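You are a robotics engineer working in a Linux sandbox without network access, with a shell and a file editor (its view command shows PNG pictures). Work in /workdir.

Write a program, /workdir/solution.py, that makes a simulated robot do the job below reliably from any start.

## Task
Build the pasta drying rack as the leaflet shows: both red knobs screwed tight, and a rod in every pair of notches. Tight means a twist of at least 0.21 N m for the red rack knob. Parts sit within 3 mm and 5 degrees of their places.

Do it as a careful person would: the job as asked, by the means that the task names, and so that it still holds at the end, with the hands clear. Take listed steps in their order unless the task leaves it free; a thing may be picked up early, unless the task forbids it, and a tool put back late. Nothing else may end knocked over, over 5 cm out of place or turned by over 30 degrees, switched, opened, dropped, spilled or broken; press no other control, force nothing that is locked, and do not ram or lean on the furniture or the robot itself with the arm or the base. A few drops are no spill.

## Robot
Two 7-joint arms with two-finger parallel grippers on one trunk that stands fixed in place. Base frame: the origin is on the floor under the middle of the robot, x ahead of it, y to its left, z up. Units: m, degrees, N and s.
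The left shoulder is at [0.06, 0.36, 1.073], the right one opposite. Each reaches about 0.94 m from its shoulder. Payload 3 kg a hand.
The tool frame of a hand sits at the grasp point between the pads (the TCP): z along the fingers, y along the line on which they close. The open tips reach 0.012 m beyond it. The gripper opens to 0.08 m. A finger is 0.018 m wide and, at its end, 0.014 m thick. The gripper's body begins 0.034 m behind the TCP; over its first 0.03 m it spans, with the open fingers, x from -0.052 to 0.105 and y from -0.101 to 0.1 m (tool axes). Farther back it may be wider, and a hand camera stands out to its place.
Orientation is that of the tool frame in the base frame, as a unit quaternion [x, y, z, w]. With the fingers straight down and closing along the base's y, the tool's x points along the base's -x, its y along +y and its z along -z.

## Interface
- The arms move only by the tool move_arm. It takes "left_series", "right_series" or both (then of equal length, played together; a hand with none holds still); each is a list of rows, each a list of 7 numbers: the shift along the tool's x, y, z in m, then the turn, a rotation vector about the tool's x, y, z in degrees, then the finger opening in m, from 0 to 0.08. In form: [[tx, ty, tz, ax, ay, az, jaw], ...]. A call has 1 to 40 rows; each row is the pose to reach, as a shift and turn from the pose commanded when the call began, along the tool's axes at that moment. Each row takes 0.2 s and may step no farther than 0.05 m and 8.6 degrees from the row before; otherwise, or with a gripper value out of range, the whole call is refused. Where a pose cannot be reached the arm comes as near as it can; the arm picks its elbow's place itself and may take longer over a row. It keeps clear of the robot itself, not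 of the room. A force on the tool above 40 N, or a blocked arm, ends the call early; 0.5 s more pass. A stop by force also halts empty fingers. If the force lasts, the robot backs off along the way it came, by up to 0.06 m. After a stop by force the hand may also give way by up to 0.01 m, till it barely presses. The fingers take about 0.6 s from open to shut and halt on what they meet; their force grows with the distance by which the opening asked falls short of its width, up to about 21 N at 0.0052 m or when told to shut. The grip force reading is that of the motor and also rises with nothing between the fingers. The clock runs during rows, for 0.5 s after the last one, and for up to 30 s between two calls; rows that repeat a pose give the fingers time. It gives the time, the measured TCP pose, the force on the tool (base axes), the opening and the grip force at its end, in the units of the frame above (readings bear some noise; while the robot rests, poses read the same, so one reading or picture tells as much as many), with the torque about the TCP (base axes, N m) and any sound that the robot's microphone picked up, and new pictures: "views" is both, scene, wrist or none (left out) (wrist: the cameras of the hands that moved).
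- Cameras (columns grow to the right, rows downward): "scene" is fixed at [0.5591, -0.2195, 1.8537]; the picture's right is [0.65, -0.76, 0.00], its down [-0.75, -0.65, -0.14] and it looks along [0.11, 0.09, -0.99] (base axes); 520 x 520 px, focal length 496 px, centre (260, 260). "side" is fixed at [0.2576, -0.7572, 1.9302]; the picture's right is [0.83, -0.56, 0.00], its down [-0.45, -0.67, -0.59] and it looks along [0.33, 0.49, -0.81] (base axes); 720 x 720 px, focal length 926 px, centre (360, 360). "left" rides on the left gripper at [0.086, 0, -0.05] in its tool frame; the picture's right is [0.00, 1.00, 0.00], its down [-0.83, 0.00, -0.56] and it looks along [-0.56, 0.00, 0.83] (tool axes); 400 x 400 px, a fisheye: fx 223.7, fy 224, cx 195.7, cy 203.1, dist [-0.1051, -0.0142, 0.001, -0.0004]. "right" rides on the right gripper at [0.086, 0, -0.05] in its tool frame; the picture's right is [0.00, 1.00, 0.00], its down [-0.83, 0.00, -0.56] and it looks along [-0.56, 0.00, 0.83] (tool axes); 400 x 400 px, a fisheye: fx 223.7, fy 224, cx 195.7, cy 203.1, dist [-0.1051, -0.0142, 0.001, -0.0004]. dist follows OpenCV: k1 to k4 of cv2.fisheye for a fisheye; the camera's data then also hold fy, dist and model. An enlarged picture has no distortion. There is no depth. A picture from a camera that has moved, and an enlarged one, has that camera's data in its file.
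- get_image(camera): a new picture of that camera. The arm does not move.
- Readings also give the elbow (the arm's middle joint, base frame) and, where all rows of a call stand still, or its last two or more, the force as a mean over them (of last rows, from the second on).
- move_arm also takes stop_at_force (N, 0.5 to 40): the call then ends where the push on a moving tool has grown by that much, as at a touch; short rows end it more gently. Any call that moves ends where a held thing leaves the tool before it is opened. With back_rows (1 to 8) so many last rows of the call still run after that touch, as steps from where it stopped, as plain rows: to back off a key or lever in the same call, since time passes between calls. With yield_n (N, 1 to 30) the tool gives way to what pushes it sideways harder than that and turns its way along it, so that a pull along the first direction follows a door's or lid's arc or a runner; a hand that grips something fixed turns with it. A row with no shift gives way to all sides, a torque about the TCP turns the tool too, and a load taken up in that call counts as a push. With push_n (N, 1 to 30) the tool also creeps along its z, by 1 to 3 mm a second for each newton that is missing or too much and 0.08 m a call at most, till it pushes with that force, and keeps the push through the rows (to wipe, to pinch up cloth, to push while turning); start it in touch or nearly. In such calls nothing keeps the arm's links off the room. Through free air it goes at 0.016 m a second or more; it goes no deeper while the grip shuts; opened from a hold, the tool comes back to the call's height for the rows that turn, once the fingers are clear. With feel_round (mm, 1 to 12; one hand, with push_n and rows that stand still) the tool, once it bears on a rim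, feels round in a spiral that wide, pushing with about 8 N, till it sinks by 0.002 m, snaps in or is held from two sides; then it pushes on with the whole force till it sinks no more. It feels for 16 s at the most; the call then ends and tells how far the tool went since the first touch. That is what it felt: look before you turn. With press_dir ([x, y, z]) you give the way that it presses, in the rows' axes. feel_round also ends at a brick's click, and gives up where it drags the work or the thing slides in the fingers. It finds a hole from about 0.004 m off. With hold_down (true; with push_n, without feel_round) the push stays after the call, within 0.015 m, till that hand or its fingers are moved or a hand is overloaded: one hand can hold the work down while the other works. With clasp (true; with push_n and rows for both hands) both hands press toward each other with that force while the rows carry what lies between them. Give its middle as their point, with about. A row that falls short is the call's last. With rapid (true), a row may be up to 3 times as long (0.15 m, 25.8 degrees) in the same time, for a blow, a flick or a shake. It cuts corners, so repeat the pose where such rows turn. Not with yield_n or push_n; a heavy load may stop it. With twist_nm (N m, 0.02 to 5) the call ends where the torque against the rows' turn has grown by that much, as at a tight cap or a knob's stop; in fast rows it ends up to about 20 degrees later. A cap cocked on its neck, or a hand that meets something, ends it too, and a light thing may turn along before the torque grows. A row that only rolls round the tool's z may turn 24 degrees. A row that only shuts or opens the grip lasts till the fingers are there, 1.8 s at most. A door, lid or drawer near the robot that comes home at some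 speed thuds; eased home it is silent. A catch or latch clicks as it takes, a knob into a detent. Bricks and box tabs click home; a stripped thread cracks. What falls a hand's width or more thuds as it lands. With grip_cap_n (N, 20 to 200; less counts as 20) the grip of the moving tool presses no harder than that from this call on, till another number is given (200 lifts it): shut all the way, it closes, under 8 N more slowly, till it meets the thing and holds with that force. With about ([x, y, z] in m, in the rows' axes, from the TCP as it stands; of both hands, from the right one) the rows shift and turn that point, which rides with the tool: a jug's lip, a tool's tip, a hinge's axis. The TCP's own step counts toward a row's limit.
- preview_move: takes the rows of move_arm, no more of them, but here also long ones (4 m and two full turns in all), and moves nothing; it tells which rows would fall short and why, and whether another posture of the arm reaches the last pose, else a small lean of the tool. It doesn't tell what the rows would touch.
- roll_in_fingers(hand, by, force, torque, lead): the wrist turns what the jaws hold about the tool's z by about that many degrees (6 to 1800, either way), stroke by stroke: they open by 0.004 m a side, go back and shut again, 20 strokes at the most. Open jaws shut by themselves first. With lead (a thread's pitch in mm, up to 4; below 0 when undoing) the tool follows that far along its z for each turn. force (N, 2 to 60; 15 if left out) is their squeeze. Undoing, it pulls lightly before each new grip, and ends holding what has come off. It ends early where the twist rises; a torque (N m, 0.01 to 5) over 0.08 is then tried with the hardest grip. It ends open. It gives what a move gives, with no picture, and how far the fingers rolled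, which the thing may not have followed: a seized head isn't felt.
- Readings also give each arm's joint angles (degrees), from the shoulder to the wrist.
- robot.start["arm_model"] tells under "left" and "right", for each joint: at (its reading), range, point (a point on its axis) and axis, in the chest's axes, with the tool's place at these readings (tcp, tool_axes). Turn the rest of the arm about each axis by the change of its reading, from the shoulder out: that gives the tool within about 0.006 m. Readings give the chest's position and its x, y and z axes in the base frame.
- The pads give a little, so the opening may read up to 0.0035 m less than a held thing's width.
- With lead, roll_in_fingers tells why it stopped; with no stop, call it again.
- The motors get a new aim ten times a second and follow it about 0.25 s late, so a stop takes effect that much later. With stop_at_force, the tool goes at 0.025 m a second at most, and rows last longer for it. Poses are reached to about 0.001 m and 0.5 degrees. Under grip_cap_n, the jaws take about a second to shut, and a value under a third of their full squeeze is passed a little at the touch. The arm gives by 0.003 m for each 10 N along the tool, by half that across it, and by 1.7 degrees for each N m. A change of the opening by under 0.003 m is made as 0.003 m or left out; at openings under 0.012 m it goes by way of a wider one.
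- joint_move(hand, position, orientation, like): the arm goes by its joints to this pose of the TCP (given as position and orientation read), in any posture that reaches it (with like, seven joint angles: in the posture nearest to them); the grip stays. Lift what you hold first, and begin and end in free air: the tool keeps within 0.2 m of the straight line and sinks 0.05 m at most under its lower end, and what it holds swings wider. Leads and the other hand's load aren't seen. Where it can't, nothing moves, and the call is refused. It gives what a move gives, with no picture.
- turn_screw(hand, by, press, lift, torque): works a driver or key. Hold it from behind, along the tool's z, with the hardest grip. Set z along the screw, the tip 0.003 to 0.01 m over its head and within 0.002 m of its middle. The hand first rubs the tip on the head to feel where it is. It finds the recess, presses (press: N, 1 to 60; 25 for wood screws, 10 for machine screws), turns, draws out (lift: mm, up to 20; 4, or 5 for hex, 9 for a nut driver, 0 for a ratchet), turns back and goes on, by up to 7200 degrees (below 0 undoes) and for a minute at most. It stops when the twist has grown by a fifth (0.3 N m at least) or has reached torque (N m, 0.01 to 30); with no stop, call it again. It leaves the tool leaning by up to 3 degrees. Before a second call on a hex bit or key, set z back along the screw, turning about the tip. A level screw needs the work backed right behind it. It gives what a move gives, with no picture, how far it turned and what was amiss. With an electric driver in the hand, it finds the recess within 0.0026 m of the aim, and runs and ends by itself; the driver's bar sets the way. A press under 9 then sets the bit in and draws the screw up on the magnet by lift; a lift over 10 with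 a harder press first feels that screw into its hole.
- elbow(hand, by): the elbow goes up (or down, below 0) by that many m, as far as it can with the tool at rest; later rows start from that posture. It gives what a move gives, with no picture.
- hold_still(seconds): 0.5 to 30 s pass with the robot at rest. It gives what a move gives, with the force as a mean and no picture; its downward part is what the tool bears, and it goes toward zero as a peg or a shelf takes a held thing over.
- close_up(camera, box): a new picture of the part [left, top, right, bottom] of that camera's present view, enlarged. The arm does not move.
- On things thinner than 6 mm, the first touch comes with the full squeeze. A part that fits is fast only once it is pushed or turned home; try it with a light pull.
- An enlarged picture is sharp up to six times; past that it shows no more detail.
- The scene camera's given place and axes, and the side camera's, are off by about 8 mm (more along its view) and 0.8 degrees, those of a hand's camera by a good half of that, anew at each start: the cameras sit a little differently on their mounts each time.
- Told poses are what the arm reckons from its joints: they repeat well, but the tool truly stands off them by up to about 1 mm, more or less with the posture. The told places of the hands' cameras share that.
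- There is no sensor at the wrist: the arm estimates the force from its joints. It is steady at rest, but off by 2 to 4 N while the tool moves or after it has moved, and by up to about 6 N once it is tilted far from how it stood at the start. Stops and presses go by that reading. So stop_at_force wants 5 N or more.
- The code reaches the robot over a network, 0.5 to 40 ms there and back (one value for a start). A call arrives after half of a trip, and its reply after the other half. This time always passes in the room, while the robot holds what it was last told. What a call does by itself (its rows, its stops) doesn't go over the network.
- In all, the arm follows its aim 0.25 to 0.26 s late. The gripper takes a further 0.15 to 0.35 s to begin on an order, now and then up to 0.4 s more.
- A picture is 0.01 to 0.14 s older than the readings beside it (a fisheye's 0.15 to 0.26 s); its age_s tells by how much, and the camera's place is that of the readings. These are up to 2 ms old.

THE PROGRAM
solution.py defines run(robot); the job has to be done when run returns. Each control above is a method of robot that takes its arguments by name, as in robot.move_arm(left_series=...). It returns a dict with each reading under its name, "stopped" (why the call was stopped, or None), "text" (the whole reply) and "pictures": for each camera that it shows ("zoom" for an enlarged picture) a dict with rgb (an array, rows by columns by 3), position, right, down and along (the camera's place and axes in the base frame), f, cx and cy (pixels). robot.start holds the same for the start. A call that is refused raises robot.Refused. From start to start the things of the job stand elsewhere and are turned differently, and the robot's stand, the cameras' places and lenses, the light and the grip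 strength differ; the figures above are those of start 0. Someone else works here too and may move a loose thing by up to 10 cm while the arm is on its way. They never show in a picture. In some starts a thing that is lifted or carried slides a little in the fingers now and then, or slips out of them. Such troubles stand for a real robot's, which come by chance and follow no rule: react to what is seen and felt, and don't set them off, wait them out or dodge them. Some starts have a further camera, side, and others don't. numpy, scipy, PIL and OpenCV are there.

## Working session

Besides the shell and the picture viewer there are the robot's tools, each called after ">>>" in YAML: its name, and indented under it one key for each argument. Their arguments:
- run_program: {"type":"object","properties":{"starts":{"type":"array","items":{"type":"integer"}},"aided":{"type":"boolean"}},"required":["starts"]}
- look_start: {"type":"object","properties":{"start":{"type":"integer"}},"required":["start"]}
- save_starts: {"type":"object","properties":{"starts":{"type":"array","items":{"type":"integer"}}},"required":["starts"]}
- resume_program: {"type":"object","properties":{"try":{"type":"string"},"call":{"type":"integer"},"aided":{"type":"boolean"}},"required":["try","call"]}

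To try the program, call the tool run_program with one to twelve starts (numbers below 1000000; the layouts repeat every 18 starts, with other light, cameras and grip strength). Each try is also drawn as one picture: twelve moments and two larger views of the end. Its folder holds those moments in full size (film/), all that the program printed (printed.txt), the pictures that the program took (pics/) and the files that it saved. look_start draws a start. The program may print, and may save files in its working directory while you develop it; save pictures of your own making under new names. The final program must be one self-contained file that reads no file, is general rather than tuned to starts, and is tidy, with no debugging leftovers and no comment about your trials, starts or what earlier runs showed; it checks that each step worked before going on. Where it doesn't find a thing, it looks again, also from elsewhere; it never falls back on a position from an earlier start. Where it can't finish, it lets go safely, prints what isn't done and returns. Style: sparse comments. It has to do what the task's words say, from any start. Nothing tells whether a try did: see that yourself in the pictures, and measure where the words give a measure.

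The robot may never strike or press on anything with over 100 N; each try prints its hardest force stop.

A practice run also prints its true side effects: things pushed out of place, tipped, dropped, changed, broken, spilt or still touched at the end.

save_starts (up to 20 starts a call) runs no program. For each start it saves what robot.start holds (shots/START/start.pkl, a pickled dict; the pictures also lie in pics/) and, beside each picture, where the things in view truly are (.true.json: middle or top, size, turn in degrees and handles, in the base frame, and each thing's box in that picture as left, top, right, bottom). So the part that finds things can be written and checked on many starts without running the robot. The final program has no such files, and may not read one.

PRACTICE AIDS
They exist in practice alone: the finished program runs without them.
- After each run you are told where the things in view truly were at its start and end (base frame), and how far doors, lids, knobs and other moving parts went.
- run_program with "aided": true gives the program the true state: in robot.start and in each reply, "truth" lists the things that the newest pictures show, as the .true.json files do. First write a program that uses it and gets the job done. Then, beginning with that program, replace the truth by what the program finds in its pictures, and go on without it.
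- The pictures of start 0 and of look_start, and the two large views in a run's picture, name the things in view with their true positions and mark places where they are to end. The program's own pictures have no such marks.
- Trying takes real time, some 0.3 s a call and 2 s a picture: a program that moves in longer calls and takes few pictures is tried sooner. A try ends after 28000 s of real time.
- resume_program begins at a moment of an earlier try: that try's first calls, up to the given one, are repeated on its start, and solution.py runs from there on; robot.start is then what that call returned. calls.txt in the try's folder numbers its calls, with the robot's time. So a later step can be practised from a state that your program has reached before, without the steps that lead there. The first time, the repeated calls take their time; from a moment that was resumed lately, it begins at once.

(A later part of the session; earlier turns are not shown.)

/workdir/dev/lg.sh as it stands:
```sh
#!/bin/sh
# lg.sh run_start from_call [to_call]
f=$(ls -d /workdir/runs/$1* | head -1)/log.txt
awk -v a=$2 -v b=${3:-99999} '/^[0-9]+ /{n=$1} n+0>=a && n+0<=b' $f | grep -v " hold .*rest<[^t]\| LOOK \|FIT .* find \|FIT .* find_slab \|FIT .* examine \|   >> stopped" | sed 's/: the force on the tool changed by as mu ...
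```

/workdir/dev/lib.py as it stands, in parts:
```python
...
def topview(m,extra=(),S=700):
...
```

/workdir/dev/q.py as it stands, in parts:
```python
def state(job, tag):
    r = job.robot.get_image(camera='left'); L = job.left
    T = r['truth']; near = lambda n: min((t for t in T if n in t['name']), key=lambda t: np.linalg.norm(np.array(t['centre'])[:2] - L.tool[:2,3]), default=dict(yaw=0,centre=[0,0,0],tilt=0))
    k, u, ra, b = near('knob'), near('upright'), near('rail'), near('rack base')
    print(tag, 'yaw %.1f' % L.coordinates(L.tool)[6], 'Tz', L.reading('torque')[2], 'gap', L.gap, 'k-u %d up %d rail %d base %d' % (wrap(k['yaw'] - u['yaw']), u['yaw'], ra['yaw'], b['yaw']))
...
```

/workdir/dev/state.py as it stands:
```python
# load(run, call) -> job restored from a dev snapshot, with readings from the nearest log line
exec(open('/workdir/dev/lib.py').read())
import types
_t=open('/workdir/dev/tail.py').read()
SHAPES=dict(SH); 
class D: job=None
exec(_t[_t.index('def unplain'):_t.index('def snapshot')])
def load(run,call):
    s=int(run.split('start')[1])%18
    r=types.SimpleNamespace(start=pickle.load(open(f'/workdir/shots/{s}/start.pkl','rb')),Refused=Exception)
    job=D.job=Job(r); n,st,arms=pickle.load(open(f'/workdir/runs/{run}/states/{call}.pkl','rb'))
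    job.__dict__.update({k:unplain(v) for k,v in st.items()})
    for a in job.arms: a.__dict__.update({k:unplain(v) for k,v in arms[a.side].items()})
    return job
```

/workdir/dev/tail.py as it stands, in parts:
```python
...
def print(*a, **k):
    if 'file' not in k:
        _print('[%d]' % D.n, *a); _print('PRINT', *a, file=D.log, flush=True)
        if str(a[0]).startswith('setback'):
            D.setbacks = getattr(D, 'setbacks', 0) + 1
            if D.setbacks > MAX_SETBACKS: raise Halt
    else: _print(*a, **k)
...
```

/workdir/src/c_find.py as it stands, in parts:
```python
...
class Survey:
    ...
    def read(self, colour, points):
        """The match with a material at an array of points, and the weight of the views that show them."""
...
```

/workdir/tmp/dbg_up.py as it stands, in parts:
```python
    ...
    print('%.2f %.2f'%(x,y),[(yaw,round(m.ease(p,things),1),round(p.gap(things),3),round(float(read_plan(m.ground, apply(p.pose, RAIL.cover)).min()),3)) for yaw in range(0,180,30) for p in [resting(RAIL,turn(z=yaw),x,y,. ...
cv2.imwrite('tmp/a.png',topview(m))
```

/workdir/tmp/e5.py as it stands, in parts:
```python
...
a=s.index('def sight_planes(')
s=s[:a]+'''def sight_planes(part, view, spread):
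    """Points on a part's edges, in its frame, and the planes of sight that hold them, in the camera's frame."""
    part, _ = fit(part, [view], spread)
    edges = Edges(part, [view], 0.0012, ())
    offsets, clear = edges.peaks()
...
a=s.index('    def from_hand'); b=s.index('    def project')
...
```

```bash
cd /workdir; grep -n "^==\|PRINT\|STOPPED" runs/039_start2/log.txt | grep -v "advance call" | cut -c1-150 | sed -n 3,40p; W=200 sh dev/lg.sh 039_start2 186 213 | sed 's/ T \[[^]]*\]//; s/moved \[[^]]*\]//' | grep -v "rest<\|LOOK" | cut -c1-190
```

```text
101:   STOPPED: stopped in row 7 (left hand): the force on the tool changed by as much as was asked; the commanded pose now lies on the row's line, as
200:== set_aside call 67 real 129 ['knob[0.644  0.1838 0.7521]']
227:== set_aside call 88 real 167 ['knob[0.6738 0.5716 0.7533]']
255:== push_base call 110 real 199 []
267:== push_base call 118 real 220 []
277:== push_base call 125 real 239 []
288:== push_base call 133 real 261 []
299:== push_base call 141 real 282 []
310:== push_base call 149 real 304 []
321:== push_base call 157 real 322 []
337:== push_base call 168 real 345 []
350:== push_base call 178 real 374 []
363:== push_base call 186 real 396 []
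371:   STOPPED: stopped in row 7 (left hand): the arm was blocked; the commanded pose is now the measured one
378:== push_base call 194 real 413 []
389:== push_base call 201 real 432 []
400:== push_base call 209 real 452 []
404:   STOPPED: stopped in row 14 (left hand): the force on the tool passed its limit at 56 N (the readings are from after the stop); the commanded po
405:== SETBACK in push_base stopped in row 14 (left hand): the force on the tool passed its limit at 56 N (the readings are from after the stop); the 
406:== SETBACK in advance stopped in row 14 (left hand): the force on the tool passed its limit at 56 N (the readings are from after the stop); the co
407:PRINT setback: stopped in row 14 (left hand): the force on the tool passed its limit at 56 N (the readings are from after the stop); the commanded
408:== let_go call 211 real 461 []
411:== review call 213 real 464 []
440:== inspect_rack call 238 real 491 []
564:   STOPPED: stopped in row 4 (left hand): the force on the tool passed its limit at 60 N (the readings are from after the stop); the commanded pos
565:== SETBACK in review stopped in row 4 (left hand): the force on the tool passed its limit at 60 N (the readings are from after the stop); the comm
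566:PRINT setback: stopped in row 4 (left hand): the force on the tool passed its limit at 60 N (the readings are from after the stop); the commanded 
567:== let_go call 263 real 545 []
570:== review call 265 real 547 []
609:== inspect_rack call 288 real 575 []
903:== push_base call 344 real 688 []
913:== mount call 351 real 707 ['place0']
914:== SETBACK in advance a upright was not found
915:PRINT setback: a upright was not found
916:== let_go call 351 real 707 []
919:== review call 353 real 709 []
946:== inspect_rack call 376 real 737 []
1305:== mount call 438 real 876 ['place0']
   FIT base [33] measure_base 0.44 mid [0.728  0.1154 0.7556] yaw-176.9 tilt0.0  err [-37.   -1.6   0.6] true yaw 3.0 tilt 0
   FIT base [33] measure_base 0.35 mid [0.6866 0.1131 0.7556] yaw-176.9 tilt0.0  err [-78.4  -3.9   0.6] true yaw 3.0 tilt 0
   FIT base [33] measure_base 0.94 mid [0.7652 0.1174 0.7556] yaw-176.9 tilt0.0  err [0.2 0.4 0.6] true yaw 3.0 tilt 0
== advance call 186 real 396 []
== push_base call 186 real 396 []
187 t402 R 20 tr<push_base  [ 0.6326 -0.6204  1.0946] yaw60.1 sl0 F [-0.9,0.2,1.2] gap 0.08 0.1 q 10 16 -39 97 11 69 -91
188 t405 L 17 tr<push_base  [0.7612 0.1962 0.8086] yaw-87.1 sl10 F [0.1,-1.7,-0.5] gap 0.0794 0.0 q 16 51 -1 79 -10 53 -65
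189 t408 L 11 push_base {'saf': 10} [0.7603 0.2043 0.7597] yaw-87.1 sl10 F [0.3,-0.8,-0.2] gap 0.0794 0.1 q 15 56 -1 77 -11 49 -65
   >> the left wrist leant on something,up to 6 N
190 t410 L 36 push_base {'saf': 22} [0.7595 0.1981 0.759 ] yaw-86.6 sl10 F [-1.0,-0.8,0.1] gap 0.0794 0.1 q 15 56 -1 77 -11 49 -64
   >> the left wrist leant on something,up to 23 N
   STOPPED: stopped in row 7 (left hand): the arm was blocked
191 t412 L 6 push_base  [0.76   0.1936 0.8183] yaw-86.6 sl10 F [-0.3,-0.7,0.5] gap 0.0794 0.0 q 15 50 0 79 -11 53 -64
192 t414 L 9 tr<view_of<measure_base<push_base  [0.7449 0.0824 0.9838] yaw-120.1 sl34 F [0.5,1.6,-1.5] gap 0.0794 0.1 q 32 39 -3 76 -34 67 -76
   FIT base [34] measure_base 0.93 mid [0.765  0.1169 0.7556] yaw-176.7 tilt0.0  err [-0.  -0.1  0.6] true yaw 3.0 tilt 0
== advance call 194 real 413 []
== push_base call 194 real 413 []
195 t418 L 9 tr<push_base  [0.7608 0.1961 0.8088] yaw-86.7 sl10 F [0.9,-1.9,-0.1] gap 0.0794 0.1 q 14 51 0 79 -12 53 -64
196 t421 L 11 push_base {'saf': 10} [0.7606 0.2041 0.7595] yaw-86.7 sl10 F [1.3,-2.4,-0.1] gap 0.0794 0.1 q 14 56 0 77 -12 49 -63
197 t429 L 36 push_base {'saf': 22} [0.7403 0.1409 0.7666] yaw-81.9 sl10 F [0.9,6.0,4.9] gap 0.0794 0.1 q 20 55 -1 77 -10 51 -55
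   >> the left wrist leant on something,up to 5 N
198 t430 L 6 push_base  [0.7392 0.1331 0.8237] yaw-82.0 sl10 F [-0.9,-1.6,0.2] gap 0.0794 0.0 q 20 49 0 79 -10 55 -55
199 t433 L 9 tr<view_of<measure_base<push_base  [0.7316 0.0264 0.9834] yaw-120.2 sl34 F [0.9,-1.7,-0.4] gap 0.0794 0.1 q 36 44 -3 68 -33 73 -74
   FIT base [35] measure_base 0.93 mid [0.7679 0.0647 0.7556] yaw-171.8 tilt0.0  err [0.9 0.7 0.6] true yaw 8.0 tilt 0
== advance call 201 real 432 []
== push_base call 201 real 432 []
202 t439 L 16 tr<push_base  [0.6311 0.6185 1.0939] yaw-60.1 sl0 F [1.1,-1.7,-0.6] gap 0.0794 0.0 q -6 13 -19 98 4 69 -87
203 t443 R 17 tr<push_base  [ 0.7762 -0.0418  0.8138] yaw99.7 sl22 F [-1.6,-0.6,0.9] gap 0.08 0.1 q 25 56 -4 72 32 42 -99
204 t446 R 10 push_base {'saf': 10} [ 0.7809 -0.0241  0.7665] yaw99.7 sl21 F [-2.3,0.1,0.5] gap 0.08 0.1 q 26 65 -5 64 34 42 -99
205 t451 R 22 push_base {'saf': 22} [0.7401 0.0472 0.7661] yaw93.9 sl21 F [-0.1,-3.8,1.0] gap 0.08 0.0 q 34 62 -6 69 34 35 -88
206 t452 R 5 push_base  [0.733  0.0232 0.8224] yaw93.9 sl21 F [-0.5,1.7,0.0] gap 0.08 0.0 q 34 52 -8 79 35 36 -90
207 t455 R 13 tr<view_of<measure_base<push_base  [0.6983 0.1528 1.002 ] yaw150.1 sl34 F [-1.5,1.2,-0.4] gap 0.08 0.1 q 59 57 -28 51 -10 65 -101
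   FIT base [36] measure_base 0.94 mid [0.7609 0.1307 0.7556] yaw-177.5 tilt0.0  err [-0.1 -0.3  0.6] true yaw 2.0 tilt 0
== advance call 209 real 452 []
== push_base call 209 real 452 []
210 t462 R 20 tr<push_base  [ 0.6283 -0.6194  1.0916] yaw59.7 sl0 F [-2.3,1.5,0.6] gap 0.08 0.0 q 26 22 -58 98 20 71 -97
211 t466 L 15 tr<push_base  [0.635  0.2039 0.8766] yaw-7.8 sl5 F [-0.5,-3.5,-1.4] gap 0.0794 0.0 q 26 22 -11 121 6 32 3
   STOPPED: stopped in row 14 (left hand): the force on the tool passed its limit at 56 N (the readings are from after the stop)
== SETBACK in push_base stopped in row 14 (left hand): the force on the tool passed its limit at 56 N (the readings are from after the stop)
== SETBACK in advance stopped in row 14 (left hand): the force on the tool passed its limit at 56 N (the readings are from after the stop)
PRINT setback: stopped in row 14 (left hand): the force on the tool passed its limit at 56 N (the readings are from after the stop)
== let_go call 211 real 461 []
212 t467 L 1 grip<let_go  [0.6354 0.2083 0.8784] yaw-7.5 sl4 F [0.8,-2.3,-1.0] gap 0.0794 0.1 q 26 22 -11 120 6 33 2
213 t468 L 4 let_go  [0.6326 0.2081 0.919 ] yaw-7.5 sl4 F [-0.9,-1.6,-0.3] gap 0.0794 0.1 q 26 17 -12 120 5 38 4
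== review call 213 real 464 []
```

```bash
cd /workdir; cat > tmp/t.py <<'EOF'
exec(open('/workdir/dev/state.py').read())
run=sys.argv[1]
ims=[]
for c in eval(sys.argv[2]):
    im=topview(load(run,c))[60:410,130:900].copy(); cv2.putText(im,str(c),(5,20),0,.7,(0,0,0),2); ims.append(im)
if len(ims)%2: ims.append(ims[-1]*0)
cv2.imwrite('tmp/a.png',cv2.cvtColor(np.vstack([np.hstack(ims[i:i+2]) for i in range(0,len(ims),2)]),cv2.COLOR_RGB2BGR))
EOF
cp tmp/t.py dev/top.py; ls runs/039_start2/states | sort -n | tr '\n' ' '
```

```text
2.pkl 67.pkl 88.pkl 110.pkl 118.pkl 125.pkl 133.pkl 141.pkl 149.pkl 157.pkl 168.pkl 178.pkl 186.pkl 194.pkl 201.pkl 209.pkl 213.pkl 265.pkl 344.pkl 351.pkl 353.pkl 438.pkl 
```

```bash
cd /workdir; python dev/top.py 039_start2 "[110,118,133,149,168,186,209,265]"; grep -h "leant\|fell short\|out of reach" runs/039_*/log.txt runs/038_*/log.txt | cut -c1-90 | sed 's/[0-9]\+ N/N/; s/row [0-9]*/row/' | sort | uniq -c; grep -n -B1 "leant" runs/039_start2/log.txt | grep -v leant | cut -c1-120 | grep -v "^--"; grep "measure_base" runs/039_start2/log.txt | grep FIT | sed 's/moved \[[^]]*\]//' | cut -c1-140 | awk '$5>0.6'; grep "THING" runs/039_start2/log.txt | grep -v " rod \(\[\)" | head -9
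```

```text
      3    >> the left wrist leant on something, up to N
366-189 t408 move L 11 push_base {'stop_at_force': 10} [0.7603 0.2043 0.7597] yaw-87.1 sl10 F [0.3, -0.8, -0.2] T [0.03,
368-190 t410 move L 36 push_base {'stop_at_force': 22} [0.7595 0.1981 0.759 ] yaw-86.6 sl10 F [-1.0, -0.8, 0.1] T [0.12,
381-197 t429 move L 36 push_base {'stop_at_force': 22} [0.7403 0.1409 0.7666] yaw-81.9 sl10 F [0.9, 6.0, 4.9] T [-0.08, 
   FIT base [25] measure_base 0.92 mid [0.7899 0.0673 0.7556] yaw-167.1 tilt0.0  err [-0.1 -0.7  0.6] true yaw 13.0 tilt 0
   FIT base [26] measure_base 0.92 mid [0.817  0.0095 0.7556] yaw-145.6 tilt0.0  err [-0.   0.5  0.6] true yaw 34.0 tilt 0
   FIT base [27] measure_base 0.93 mid [0.792  0.0545 0.7556] yaw-163.0 tilt0.0  err [-1.  -0.5  0.6] true yaw 17.0 tilt 0
   FIT base [28] measure_base 0.89 mid [ 0.8125 -0.0095  0.7556] yaw-157.0 tilt0.0  err [0.5 0.5 0.6] true yaw 23.0 tilt 0
   FIT base [29] measure_base 0.93 mid [0.7903 0.052  0.7556] yaw-171.0 tilt0.0  err [ 0.3 -0.   0.6] true yaw 9.0 tilt 0
   FIT base [30] measure_base 0.89 mid [ 0.8007 -0.0156  0.7556] yaw-165.0 tilt0.0  err [-0.3 -0.6  0.6] true yaw 15.0 tilt 0
   FIT base [31] measure_base 0.94 mid [0.7711 0.1183 0.7556] yaw-177.3 tilt0.0  err [0.1 0.3 0.6] true yaw 3.0 tilt 0
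   FIT base [32] measure_base 0.91 mid [0.7777 0.0238 0.7556] yaw-168.8 tilt0.0  err [-0.3 -0.2  0.6] true yaw 11.0 tilt 0
   FIT base [33] measure_base 0.94 mid [0.7652 0.1174 0.7556] yaw-176.9 tilt0.0  err [0.2 0.4 0.6] true yaw 3.0 tilt 0
   FIT base [34] measure_base 0.93 mid [0.765  0.1169 0.7556] yaw-176.7 tilt0.0  err [-0.  -0.1  0.6] true yaw 3.0 tilt 0
   FIT base [35] measure_base 0.93 mid [0.7679 0.0647 0.7556] yaw-171.8 tilt0.0  err [0.9 0.7 0.6] true yaw 8.0 tilt 0
   FIT base [36] measure_base 0.94 mid [0.7609 0.1307 0.7556] yaw-177.5 tilt0.0  err [-0.1 -0.3  0.6] true yaw 2.0 tilt 0
   FIT base [77] measure_base 0.91 mid [0.7736 0.0542 0.7554] yaw-161.2 tilt0.0  err [-0.4  0.2  0.4] true yaw 19.0 tilt 0
   THING base [0.7903 0.103  0.7556] yaw176.9 tilt0.0
   THING parts board [0.705  0.3251 0.7527] yaw-0.6 tilt0.0
   THING rod board [ 0.7643 -0.3263  0.7528] yaw177.6 tilt0.0
   THING upright [0.7194 0.2653 0.8445] yaw-1.1 tilt0.1
   THING upright [0.7893 0.2639 0.8445] yaw-0.4 tilt0.0
   THING rail [0.7057 0.3951 0.765 ] yaw-0.7 tilt1.2
   THING rail [0.7048 0.3375 0.7651] yaw-0.7 tilt0.6
   THING knob [0.6266 0.2932 0.7673] yaw-0.2 tilt0.9
   THING knob [0.644  0.1838 0.7521] yaw0.4 tilt179.8
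```

View /workdir/tmp/a.png

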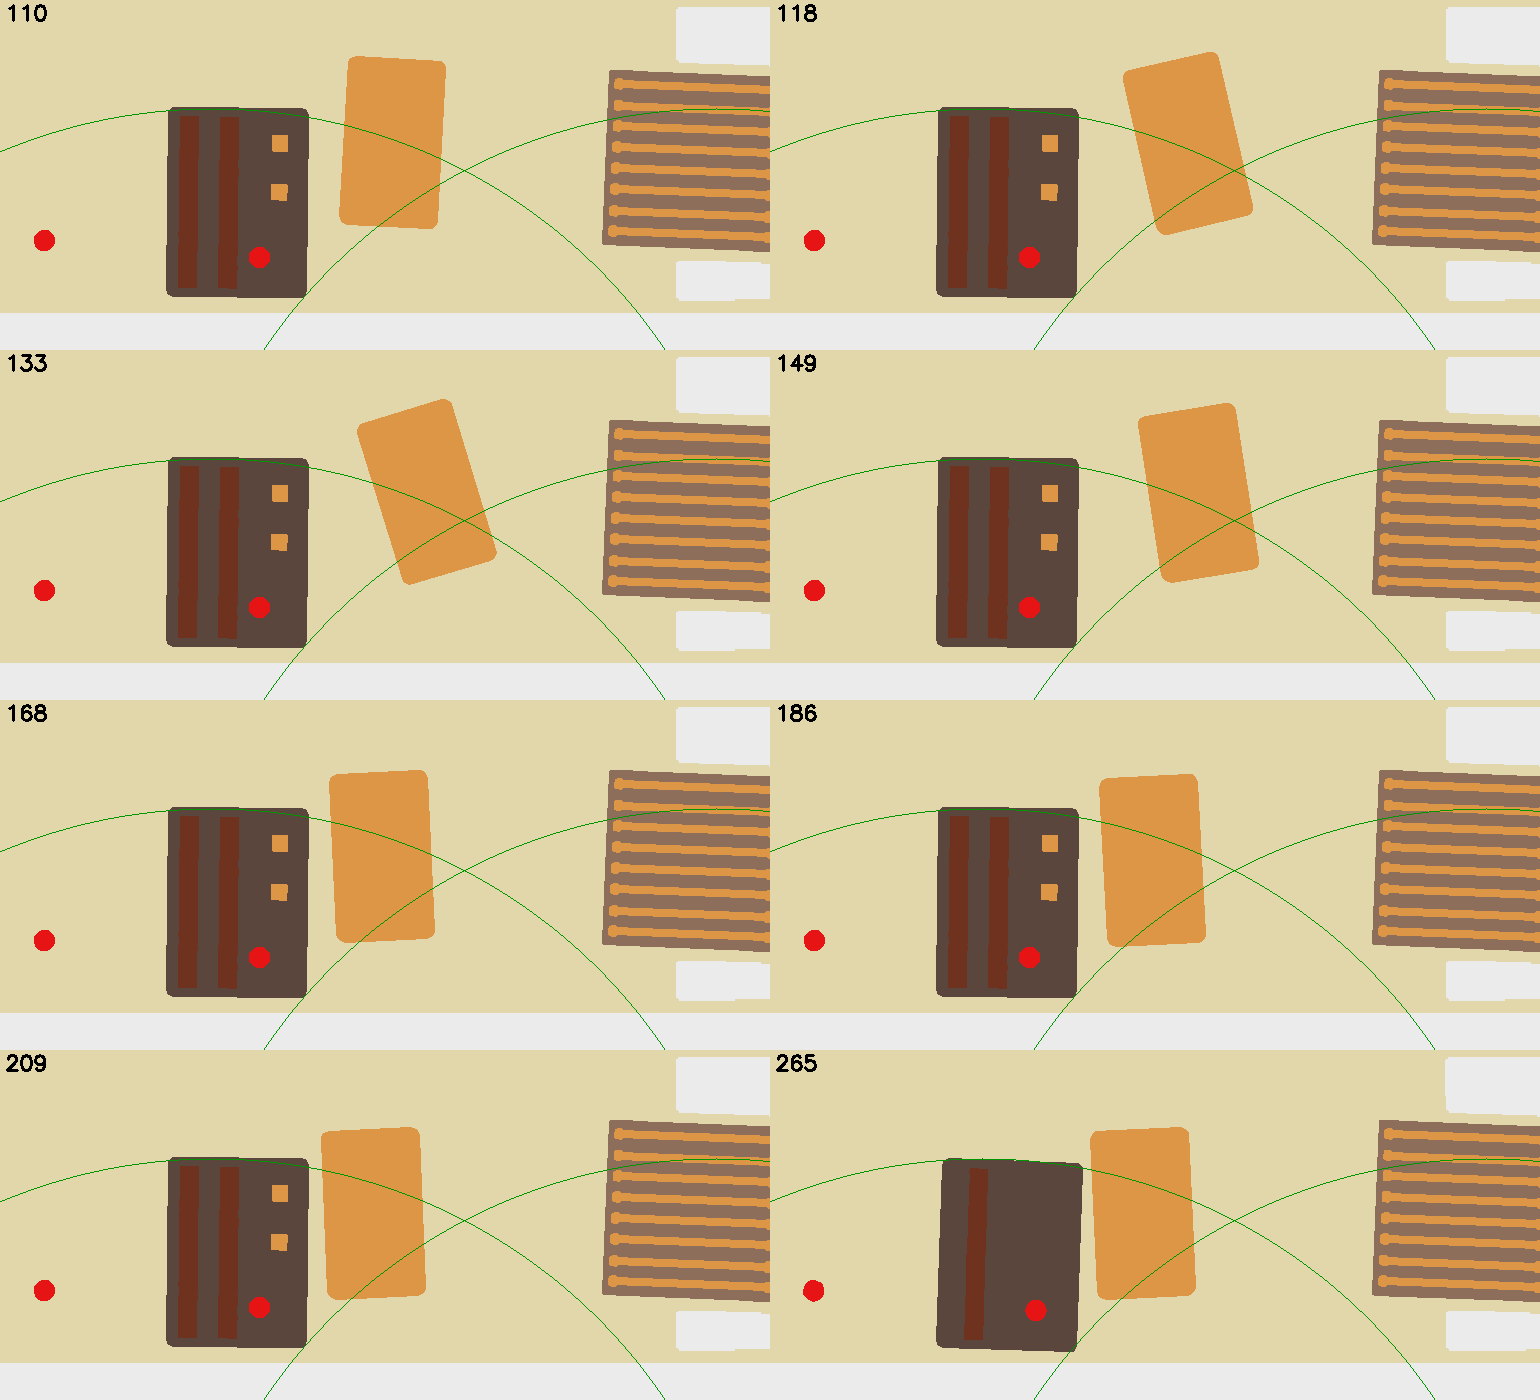

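```bash
cd /workdir; cat > dev/moves.py <<'EOF'
# when did things truly move
import pickle,sys,numpy as np
L=pickle.load(open(f'/workdir/runs/{sys.argv[1]}/log.pkl','rb')); key=sys.argv[2:]
seen={}
for e in L:
    for t in e['truth'] or []:
        if any(k in t['name'] for k in key):
            c=np.array(t['centre']); old=seen.setdefault(t['name'],[])
            if not any(np.linalg.norm(c-o)<.0025 for o in old): old.append(c); print(e['tag'][:34].ljust(34),t['name'],c,t['yaw'],t['tilt'])
EOF
python dev/moves.py 039_start2 "parts board" upright; W=200 sh dev/lg.sh 039_start2 255 263 | sed 's/ T \[[^]]*\]//; s/moved \[[^]]*\]//' | grep -v "rest<\|LOOK\|FIT" | cut -c1-190
```

```text
0/6 sweep<review                   pasta rack upright [0.789 0.264 0.843] -91.0 0
0/6 sweep<review                   pasta rack upright [0.719 0.265 0.843] -91.0 0
4/19 sweep<review                  pasta rack parts board [0.705 0.325 0.752] -91.0 0
32/178 view_of<measure_base<push_b pasta rack upright [0.784 0.26  0.843] -91.0 0
32/178 view_of<measure_base<push_b pasta rack upright [0.698 0.251 0.843] -91.0 12
33/186 view_of<measure_base<push_b pasta rack parts board [0.7   0.323 0.752] -92.0 0
34/194 view_of<measure_base<push_b pasta rack upright [0.698 0.256 0.843] -91.0 11
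37/219 sweep<review                pasta rack upright [0.785 0.275 0.843] -92.0 10
37/219 sweep<review                pasta rack upright [0.699 0.271 0.843] -93.0 11
51/262 view_of<examine<review      pasta rack upright [0.741 0.28  0.843] -101.0 10
51/262 view_of<examine<review      pasta rack upright [0.656 0.297 0.843] -102.0 15
51/262 view_of<examine<review      pasta rack parts board [0.665 0.339 0.752] -101.0 0
52/269 sweep<review                pasta rack upright [0.732 0.35  0.843] -101.0 10
52/269 sweep<review                pasta rack upright [0.648 0.366 0.843] -103.0 13
56/282 sweep<review                pasta rack parts board [0.657 0.41  0.752] -101.0 0
64/308 view_of<examine<review      pasta rack upright [0.652 0.366 0.843] -101.0 12
68/320 view_of<examine<review      pasta rack upright [0.642 0.336 0.843] -101.0 13
257 t543 L 2 tr<view_of<examine  [0.6995 0.3099 0.9386] yaw90.2 sl17 F [-0.6,-1.2,-0.3] gap 0.0794 0.2 q 34 30 -38 103 42 59 65
260 t550 L 23 tr<view_of<examine  [0.6973 0.3267 0.939 ] yaw-59.8 sl17 F [1.2,-3.4,1.1] gap 0.0794 0.4 q 27 31 -25 96 -1 65 -54
263 t554 L 8 tr<view_of<examine  [0.6894 0.3856 0.9336] yaw-59.5 sl13 F [0.3,0.9,-0.3] gap 0.0794 0.1 q 22 29 -25 99 3 61 -62
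   STOPPED: stopped in row 4 (left hand): the force on the tool passed its limit at 60 N (the readings are from after the stop)
== SETBACK in review stopped in row 4 (left hand): the force on the tool passed its limit at 60 N (the readings are from after the stop)
PRINT setback: stopped in row 4 (left hand): the force on the tool passed its limit at 60 N (the readings are from after the stop)
== let_go call 263 real 545 []
```

```bash
cd /workdir; W=200 sh dev/lg.sh 039_start2 110 186 | sed 's/ T \[[^]]*\]//; s/moved \[[^]]*\]//; s/gap.*q/q/' | grep -v "rest<\|LOOK\|FIT\|==\|view_of" | cut -c1-150; cat dev/push.py | head -30
```

```text
111 t191 L 21 tr<push_base  [0.7647 0.1767 0.8116] yaw-90.4 sl31 F [0.1,0.5,-0.8] q 40 57 -27 77 -9 52 -60
112 t194 L 11 push_base {'saf': 10} [0.7703 0.2004 0.7674] yaw-91.0 sl31 F [0.5,-1.3,-0.6] q 37 61 -26 77 -10 48 -60
113 t202 L 40 push_base {'saf': 22} [0.7398 0.1419 0.7819] yaw-82.2 sl31 F [0.9,8.6,7.4] q 42 61 -26 72 -6 59 -51
114 t204 L 4 push_base {'saf': 22} [0.7354 0.1317 0.7821] yaw-80.3 sl31 F [0.0,8.7,10.9] q 43 62 -26 71 -5 61 -49
115 t205 L 5 push_base  [0.7298 0.1024 0.8287] yaw-79.6 sl31 F [-0.6,-1.1,0.2] q 45 58 -26 70 -6 66 -48
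119 t212 L 10 tr<push_base  [0.7215 0.1402 0.8078] yaw-76.9 sl0 F [-0.5,-1.7,0.4] q 30 46 -14 90 14 44 -67
120 t214 L 11 push_base {'saf': 10} [0.7217 0.1397 0.7577] yaw-77.5 sl0 F [-1.3,-0.7,-0.1] q 29 52 -12 87 15 41 -67
121 t221 L 32 push_base {'saf': 22} [0.7086 0.0305 0.7586] yaw-55.4 sl1 F [-2.8,1.8,2.4] q 39 58 -16 78 19 46 -38
122 t223 L 5 push_base  [0.7049 0.0356 0.8173] yaw-55.7 sl0 F [0.5,-2.0,-0.7] q 40 50 -17 82 17 49 -38
126 t233 L 17 tr<push_base  [0.6304 0.6208 1.0901] yaw-59.9 sl0 F [-0.2,-0.6,0.8] q 11 16 -40 98 12 69 -92
127 t237 R 16 tr<push_base  [ 0.818  -0.0946  0.8139] yaw124.6 sl8 F [-0.3,1.0,0.1] q 23 63 -7 58 10 50 -110
128 t239 R 10 push_base {'saf': 10} [ 0.8247 -0.0897  0.7649] yaw124.0 sl8 F [-0.6,0.6,2.5] q 22 72 -6 50 10 50 -109
129 t245 R 26 push_base {'saf': 22} [ 0.7507 -0.0411  0.7663] yaw107.4 sl8 F [0.6,-4.0,1.1] q 33 59 -11 75 13 38 -88
130 t247 R 5 push_base  [ 0.7439 -0.0473  0.8247] yaw107.4 sl8 F [-0.1,0.4,0.0] q 34 50 -12 81 12 41 -88
134 t255 R 18 tr<push_base  [ 0.6327 -0.6192  1.095 ] yaw60.3 sl0 F [-1.9,0.4,0.5] q 17 18 -48 97 14 70 -93
135 t259 L 18 tr<push_base  [0.7663 0.137  0.8071] yaw-73.0 sl0 F [-0.7,-1.8,1.8] q 32 56 -20 74 21 52 -65
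136 t261 L 10 push_base {'saf': 10} [0.7662 0.1366 0.7567] yaw-73.0 sl0 F [0.8,-1.1,0.9] q 30 61 -18 72 21 49 -65
137 t266 L 22 push_base {'saf': 22} [0.7618 0.055  0.7591] yaw-67.0 sl0 F [-1.3,3.6,1.8] q 34 66 -18 62 21 54 -52
138 t268 L 6 push_base  [0.7588 0.0579 0.8176] yaw-67.2 sl0 F [-1.4,-1.4,-0.2] q 37 59 -21 67 21 57 -53
142 t278 L 17 tr<push_base  [0.6324 0.6208 1.0935] yaw-60.3 sl0 F [-0.6,-2.8,-0.4] q 17 18 -48 97 15 70 -94
143 t281 R 16 tr<push_base  [ 0.8162 -0.1009  0.8143] yaw113.1 sl7 F [-1.8,1.1,0.0] q 29 63 -17 60 20 51 -102
144 t284 R 10 push_base {'saf': 10} [ 0.823  -0.0983  0.765 ] yaw113.0 sl8 F [-1.1,0.1,0.5] q 28 71 -18 53 23 49 -102
145 t290 R 27 push_base {'saf': 22} [ 0.7579 -0.0335  0.7662] yaw99.3 sl8 F [-0.8,-3.2,1.0] q 40 63 -21 71 23 42 -84
146 t291 R 6 push_base  [ 0.7491 -0.038   0.8239] yaw99.6 sl8 F [-2.3,0.4,-1.3] q 43 55 -23 77 23 44 -85
150 t300 R 18 tr<push_base  [ 0.6321 -0.6205  1.0919] yaw60.1 sl0 F [-0.6,2.9,1.2] q 26 23 -59 97 21 72 -98
151 t304 L 18 tr<push_base  [0.7773 0.1369 0.8081] yaw-81.1 sl0 F [-0.3,-2.1,0.7] q 33 59 -24 69 25 56 -75
152 t306 L 11 push_base {'saf': 10} [0.7768 0.1372 0.7574] yaw-81.1 sl0 F [0.3,-2.1,1.0] q 32 64 -22 68 26 51 -75
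153 t311 L 22 push_base {'saf': 22} [0.7599 0.0555 0.7582] yaw-74.9 sl0 F [-2.2,3.0,1.2] q 38 67 -23 62 27 55 -62
154 t313 L 5 push_base  [0.7582 0.0595 0.8173] yaw-75.0 sl0 F [-1.5,-0.7,-0.7] q 39 60 -24 67 25 57 -62
158 t322 L 18 tr<push_base  [0.6298 0.6201 1.0936] yaw-59.8 sl0 F [-1.5,-0.9,-0.6] q 25 21 -57 98 19 71 -96
159 t323 R 1 tr<push_base  [ 0.6289 -0.6201  1.0937] yaw60.3 sl0 F [-1.5,0.5,-0.2] q 26 22 -59 97 20 71 -98
160 t325 join R 0 unwind<tr<push_base {'hand': 'right','position': [0.6289,-0.6201,1.0937],'orientation': [-0.502,0.865,0.001,0.0],'like': [-25,12,0,9
161 t329 R 16 tr<push_base  [ 0.8189 -0.1026  0.8131] yaw104.9 sl8 F [-1.7,0.6,1.0] q 11 63 11 60 -14 49 -79
162 t332 R 10 push_base {'saf': 10} [ 0.823  -0.0981  0.7647] yaw104.7 sl8 F [-1.7,1.0,2.5] q 12 71 11 52 -14 49 -80
163 t340 R 40 push_base {'saf': 22} [0.7378 0.0265 0.7657] yaw94.1 sl8 F [1.0,-6.7,2.1] q 24 63 8 66 -15 44 -55
164 t341 R 2 push_base {'saf': 22} [0.7322 0.0365 0.7649] yaw93.2 sl8 F [0.1,-6.5,2.4] q 25 63 8 66 -15 44 -54
165 t343 R 6 push_base  [0.7225 0.0319 0.8245] yaw93.7 sl8 F [-0.7,1.9,-0.6] q 24 54 9 74 -15 45 -54
169 t352 R 20 tr<push_base  [ 0.6294 -0.6195  1.0936] yaw60.0 sl0 F [-2.0,0.2,-1.1] q -9 13 -16 98 4 69 -87
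170 t352 L 1 tr<push_base  [0.6304 0.6197 1.0922] yaw-60.0 sl0 F [-0.8,-1.9,-0.3] q 25 21 -57 98 18 70 -96
171 t355 join L 0 unwind<tr<push_base {'hand': 'left','position': [0.6304,0.6197,1.0922],'orientation': [0.5,0.866,0.002,-0.002],'like': [-25,12,0,98,
172 t358 L 16 tr<push_base  [0.7595 0.2022 0.8158] yaw-87.6 sl8 F [-0.8,-2.8,-1.7] q 4 45 9 92 -14 35 -65
173 t361 L 11 push_base {'saf': 10} [0.767  0.2047 0.7645] yaw-87.2 sl8 F [0.2,-2.5,-1.1] q 5 52 8 87 -15 33 -64
174 t368 L 30 push_base {'saf': 22} [0.7331 0.0956 0.766 ] yaw-79.1 sl8 F [-1.5,1.6,1.4] q 16 52 5 87 -15 34 -46
175 t369 L 6 push_base  [0.7226 0.0984 0.8245] yaw-79.2 sl8 F [-0.7,-2.0,1.0] q 16 44 7 92 -14 37 -47
179 t377 L 17 tr<push_base  [0.629  0.6192 1.0946] yaw-59.7 sl0 F [-0.2,-1.0,-0.8] q -11 13 -14 98 3 68 -86
180 t381 R 16 tr<push_base  [ 0.7922 -0.0734  0.816 ] yaw101.8 sl13 F [-1.4,-0.2,1.7] q 18 57 3 69 8 43 -88
181 t384 R 11 push_base {'saf': 10} [ 0.7946 -0.0622  0.7665] yaw101.8 sl13 F [-1.7,0.9,1.7] q 18 64 3 64 8 41 -87
182 t390 R 30 push_base {'saf': 22} [0.7351 0.0343 0.7661] yaw93.9 sl13 F [-0.5,-3.9,0.7] q 28 61 1 71 8 35 -70
183 t392 R 6 push_base  [0.7269 0.0195 0.8248] yaw94.1 sl13 F [-0.7,1.8,0.3] q 28 51 0 80 9 36 -72
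def main(job):
    def truth():
        t=[t for t in job.call('get_image',camera='scene')['truth'] if 'rack base' in t['name']][0]
        return flat(*t['centre'],wrap(t['yaw'],180))@shift(z=.015)
    job.table=.74; job.base=Part(BASE,truth()); home=job.base.pose
    job.loose=[Part(UPRIGHT,shift(*t['centre'])@shift(z=-.08)) for t in job.robot.start['truth'] if 'upright' in t['name']]
    for lean,rise,up,step,op in [(-20,.004,.012,.005,.08),(-20,.004,.006,.005,.08),(-20,.004,.002,.002,.08),(-20,.004,.006,.002,.08),(-10,.004,.002,.005,.08),(-30,.004,.012,.005,.08),(-30,.004,.012,.002,.08),(20,.006,0,.005,.08),(-20,.02,0,.005,.08),(-20,.004,.002,.005,.06)]:
        B=job.base.pose; side=1 if (inverse(home)@B)[1,3]>-.015 else -1
        spot=flat(-.01,side*.07,0,-90*side)
        hand = hand_pose((0, 0, 0), 0, lean)
        fingers = apply(hand, FINGER_POINTS + (0, 0.04, 0))
        z = BASE.low[2] + rise - fingers[:, 2].min()
        hand = spot @ shift(-fingers[fingers[:, 2] + z < 0.003, 0].max(), 0, z) @ hand
        T0=B@shift(*-.007*spot[:3,0])@hand
        arms=[a for a in job.arms if a.reaches(T0,.02)]
        if not arms: print('no reach',side,lean); continue
        arm=arms[0]; arm.opening=op
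        job.travel(arm,T0@shift(z=-.05)); a=arm.move(T0,step=.005,stop_at_force=10)
        m=shift(0,-.035*side)
        st=arm.move(B@hand,shift(z=up)@B@m@hand,step=step,angle=2,stop_at_force=20)
        F=arm.reading('contact_force'); dz=(arm.tool[2,3]-T0[2,3])*1e3; why=D.reply['stopped']
        arm.move(shift(*-.006*(B@spot)[:3,0])@arm.tool,shift(z=.08)@arm.tool)
        new=truth(); print(arm.side[0],side,lean,rise,up,step,op,'stop',a,why and why[8:18]+why[55:70],F,'dz %.1f'%dz,'got',(untwist(inverse(B)@new)*MM)[[0,1,5]].round())
        job.base=Part(BASE,new)
```

```bash
cd /workdir; cat dev/drag.py; ls dev/old; grep -l -i "tow\|drag" dev/old/* tmp/*.py 2>/dev/null; python - <<'EOF'
import json
for s in range(18):
    j=json.load(open(f'/workdir/shots/{s}/pics/000_scene.true.json')); T=j if isinstance(j,list) else j['things']
    b=[t for t in T if 'rack base' in t['name']][0]; print(s,b['centre'][:2],b['yaw'],end=' | ')
EOF
```

```text
def main(job):
    def truth():
        t=[t for t in job.call('get_image',camera='scene')['truth'] if 'rack base' in t['name']]
        return t and t[0]
    t=[t for t in job.robot.start['truth'] if 'rack base' in t['name']][0]
    B=flat(*t['centre'],t['yaw'])@shift(z=.015); arm=job.left
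    job.right.move(shift(z=.03)@job.right.tool, job.right.home)
    az=arm.bearing(B[:3,3])
    for press,lean,move in [(20,0,(-.04,0,-15)),(26,0,(0,.02,15)),(25,8,(-.03,-.02,-20))]:
        hand=hand_pose((0,0,0),az,-lean)
        hand=hand if arm.slack(B@hand)>arm.slack(B@hand_pose((0,0,0),az,lean)) or 1 else hand
        opts=[hand_pose((0,0,0),az,s*lean) for s in (1,-1)]
        hand=max(opts,key=lambda h:arm.slack(shift(*B[:3,3])@h))
        tips=apply(hand,FINGER_POINTS); low=tips[tips[:,2].argmin()]
        tool=shift(*B[:3,3])@shift(z=-low[2])@hand
        arm.opening=.08
        arm.move(shift(z=max(0,1.05-arm.tool[2,3])if press==20 else 0)@arm.tool,arm.drawn_in(shift(z=.25 if press==20 else .03)@tool),shift(z=.01)@tool)
        print('touch',arm.move(shift(z=-.006)@tool,step=.0015,stop_at_force=6),(arm.tool[2,3]-tool[2,3])*1e3,'slack',arm.slack(tool))
        B2=shift(move[0],move[1])@B@turn(z=move[2])
        T0=arm.tool
        rows=arm.path([T0,B2@inverse(B)@T0],.006,2)
        for k in range(12):
            arm.play([untwist(inverse(T0)@shift(z=-.0007)@T0)]); arm.rest(); print(k,arm.tool[2,3],arm.reading('contact_force'))
            if arm.reading('contact_force')[2]>press-3: break
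        arm.play([untwist(inverse(T0)@r) for r in rows+rows[-1:]*2])
        print('F',arm.reading('contact_force'),arm.reading('torque'),'tool moved',untwist(arm.tool@inverse(B2@inverse(B)@T0))[3:],(arm.tool-B2@inverse(B)@T0)[:3,3]*1e3)
        arm.move(shift(z=.03)@arm.tool)
        arm.move(shift(-.2,.15,.25)@arm.tool)
        t=truth(); print('want',B2[:2,3],heading(B2[:3,0]),'got',t['centre'],t['yaw'])
        arm.move(shift(.2,-.15,-.25)@arm.tool)
        B=flat(*t['centre'],t['yaw'])@shift(z=.015)
bench0.py
e1.py
e10.py
e11.py
e12.py
e2.py
e3.py
e4.py
e5.py
e6.py
e7.py
e8.py
e9.py
x0.py
0 [0.736, -0.028] 82.0 | 1 [0.749, 0.098] 105.0 | 2 [0.79, 0.103] -3.0 | 3 [0.801, 0.142] -42.0 | 4 [0.789, 0.089] -95.0 | 5 [0.726, 0.048] -99.0 | 6 [0.734, 0.121] -137.0 | 7 [0.738, 0.11] -164.0 | 8 [0.766, -0.006] -146.0 | 9 [0.781, -0.001] 48.0 | 10 [0.781, -0.066] 138.0 | 11 [0.783, 0.102] 27.0 | 12 [0.756, 0.021] -110.0 | 13 [0.785, 0.088] -30.0 | 14 [0.783, -0.031] 157.0 | 15 [0.806, 0.081] 140.0 | 16 [0.705, 0.031] -35.0 | 17 [0.734, 0.119] -8.0 | 
```

```bash
cd /workdir; wc -l src/*; ls dev; cat dev/mk.sh; ls runs | tail -12
```

```text
   330 src/a_geo.py
   200 src/b_see.py
   187 src/c_find.py
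   202 src/d_arm.py
   407 src/e_plan.py
   309 src/f_look.py
   495 src/g_job.py
  2130 total
drag.py
lg.sh
lib.py
mk.sh
mock.py
moves.py
old
push.py
q.py
rv.py
sh.py
state.py
sub.py
tail.py
top.py
#!/bin/sh
# mk.sh [python settings] [experiment file] ; mk.sh final
cd /workdir; cat src/[a-z]_*.py > solution.py
if [ "$1" != final ]; then cat dev/tail.py >> solution.py; echo "$1" >> solution.py; [ -n "$2" ] && cat dev/$2.py >> solution.py; fi
python3 -m py_compile solution.py
036_start11
036_start5
037_start12
037_start15
037_start8
037_start9
038_start8
038_start9
039_start0
039_start1
039_start2
039_start9
```

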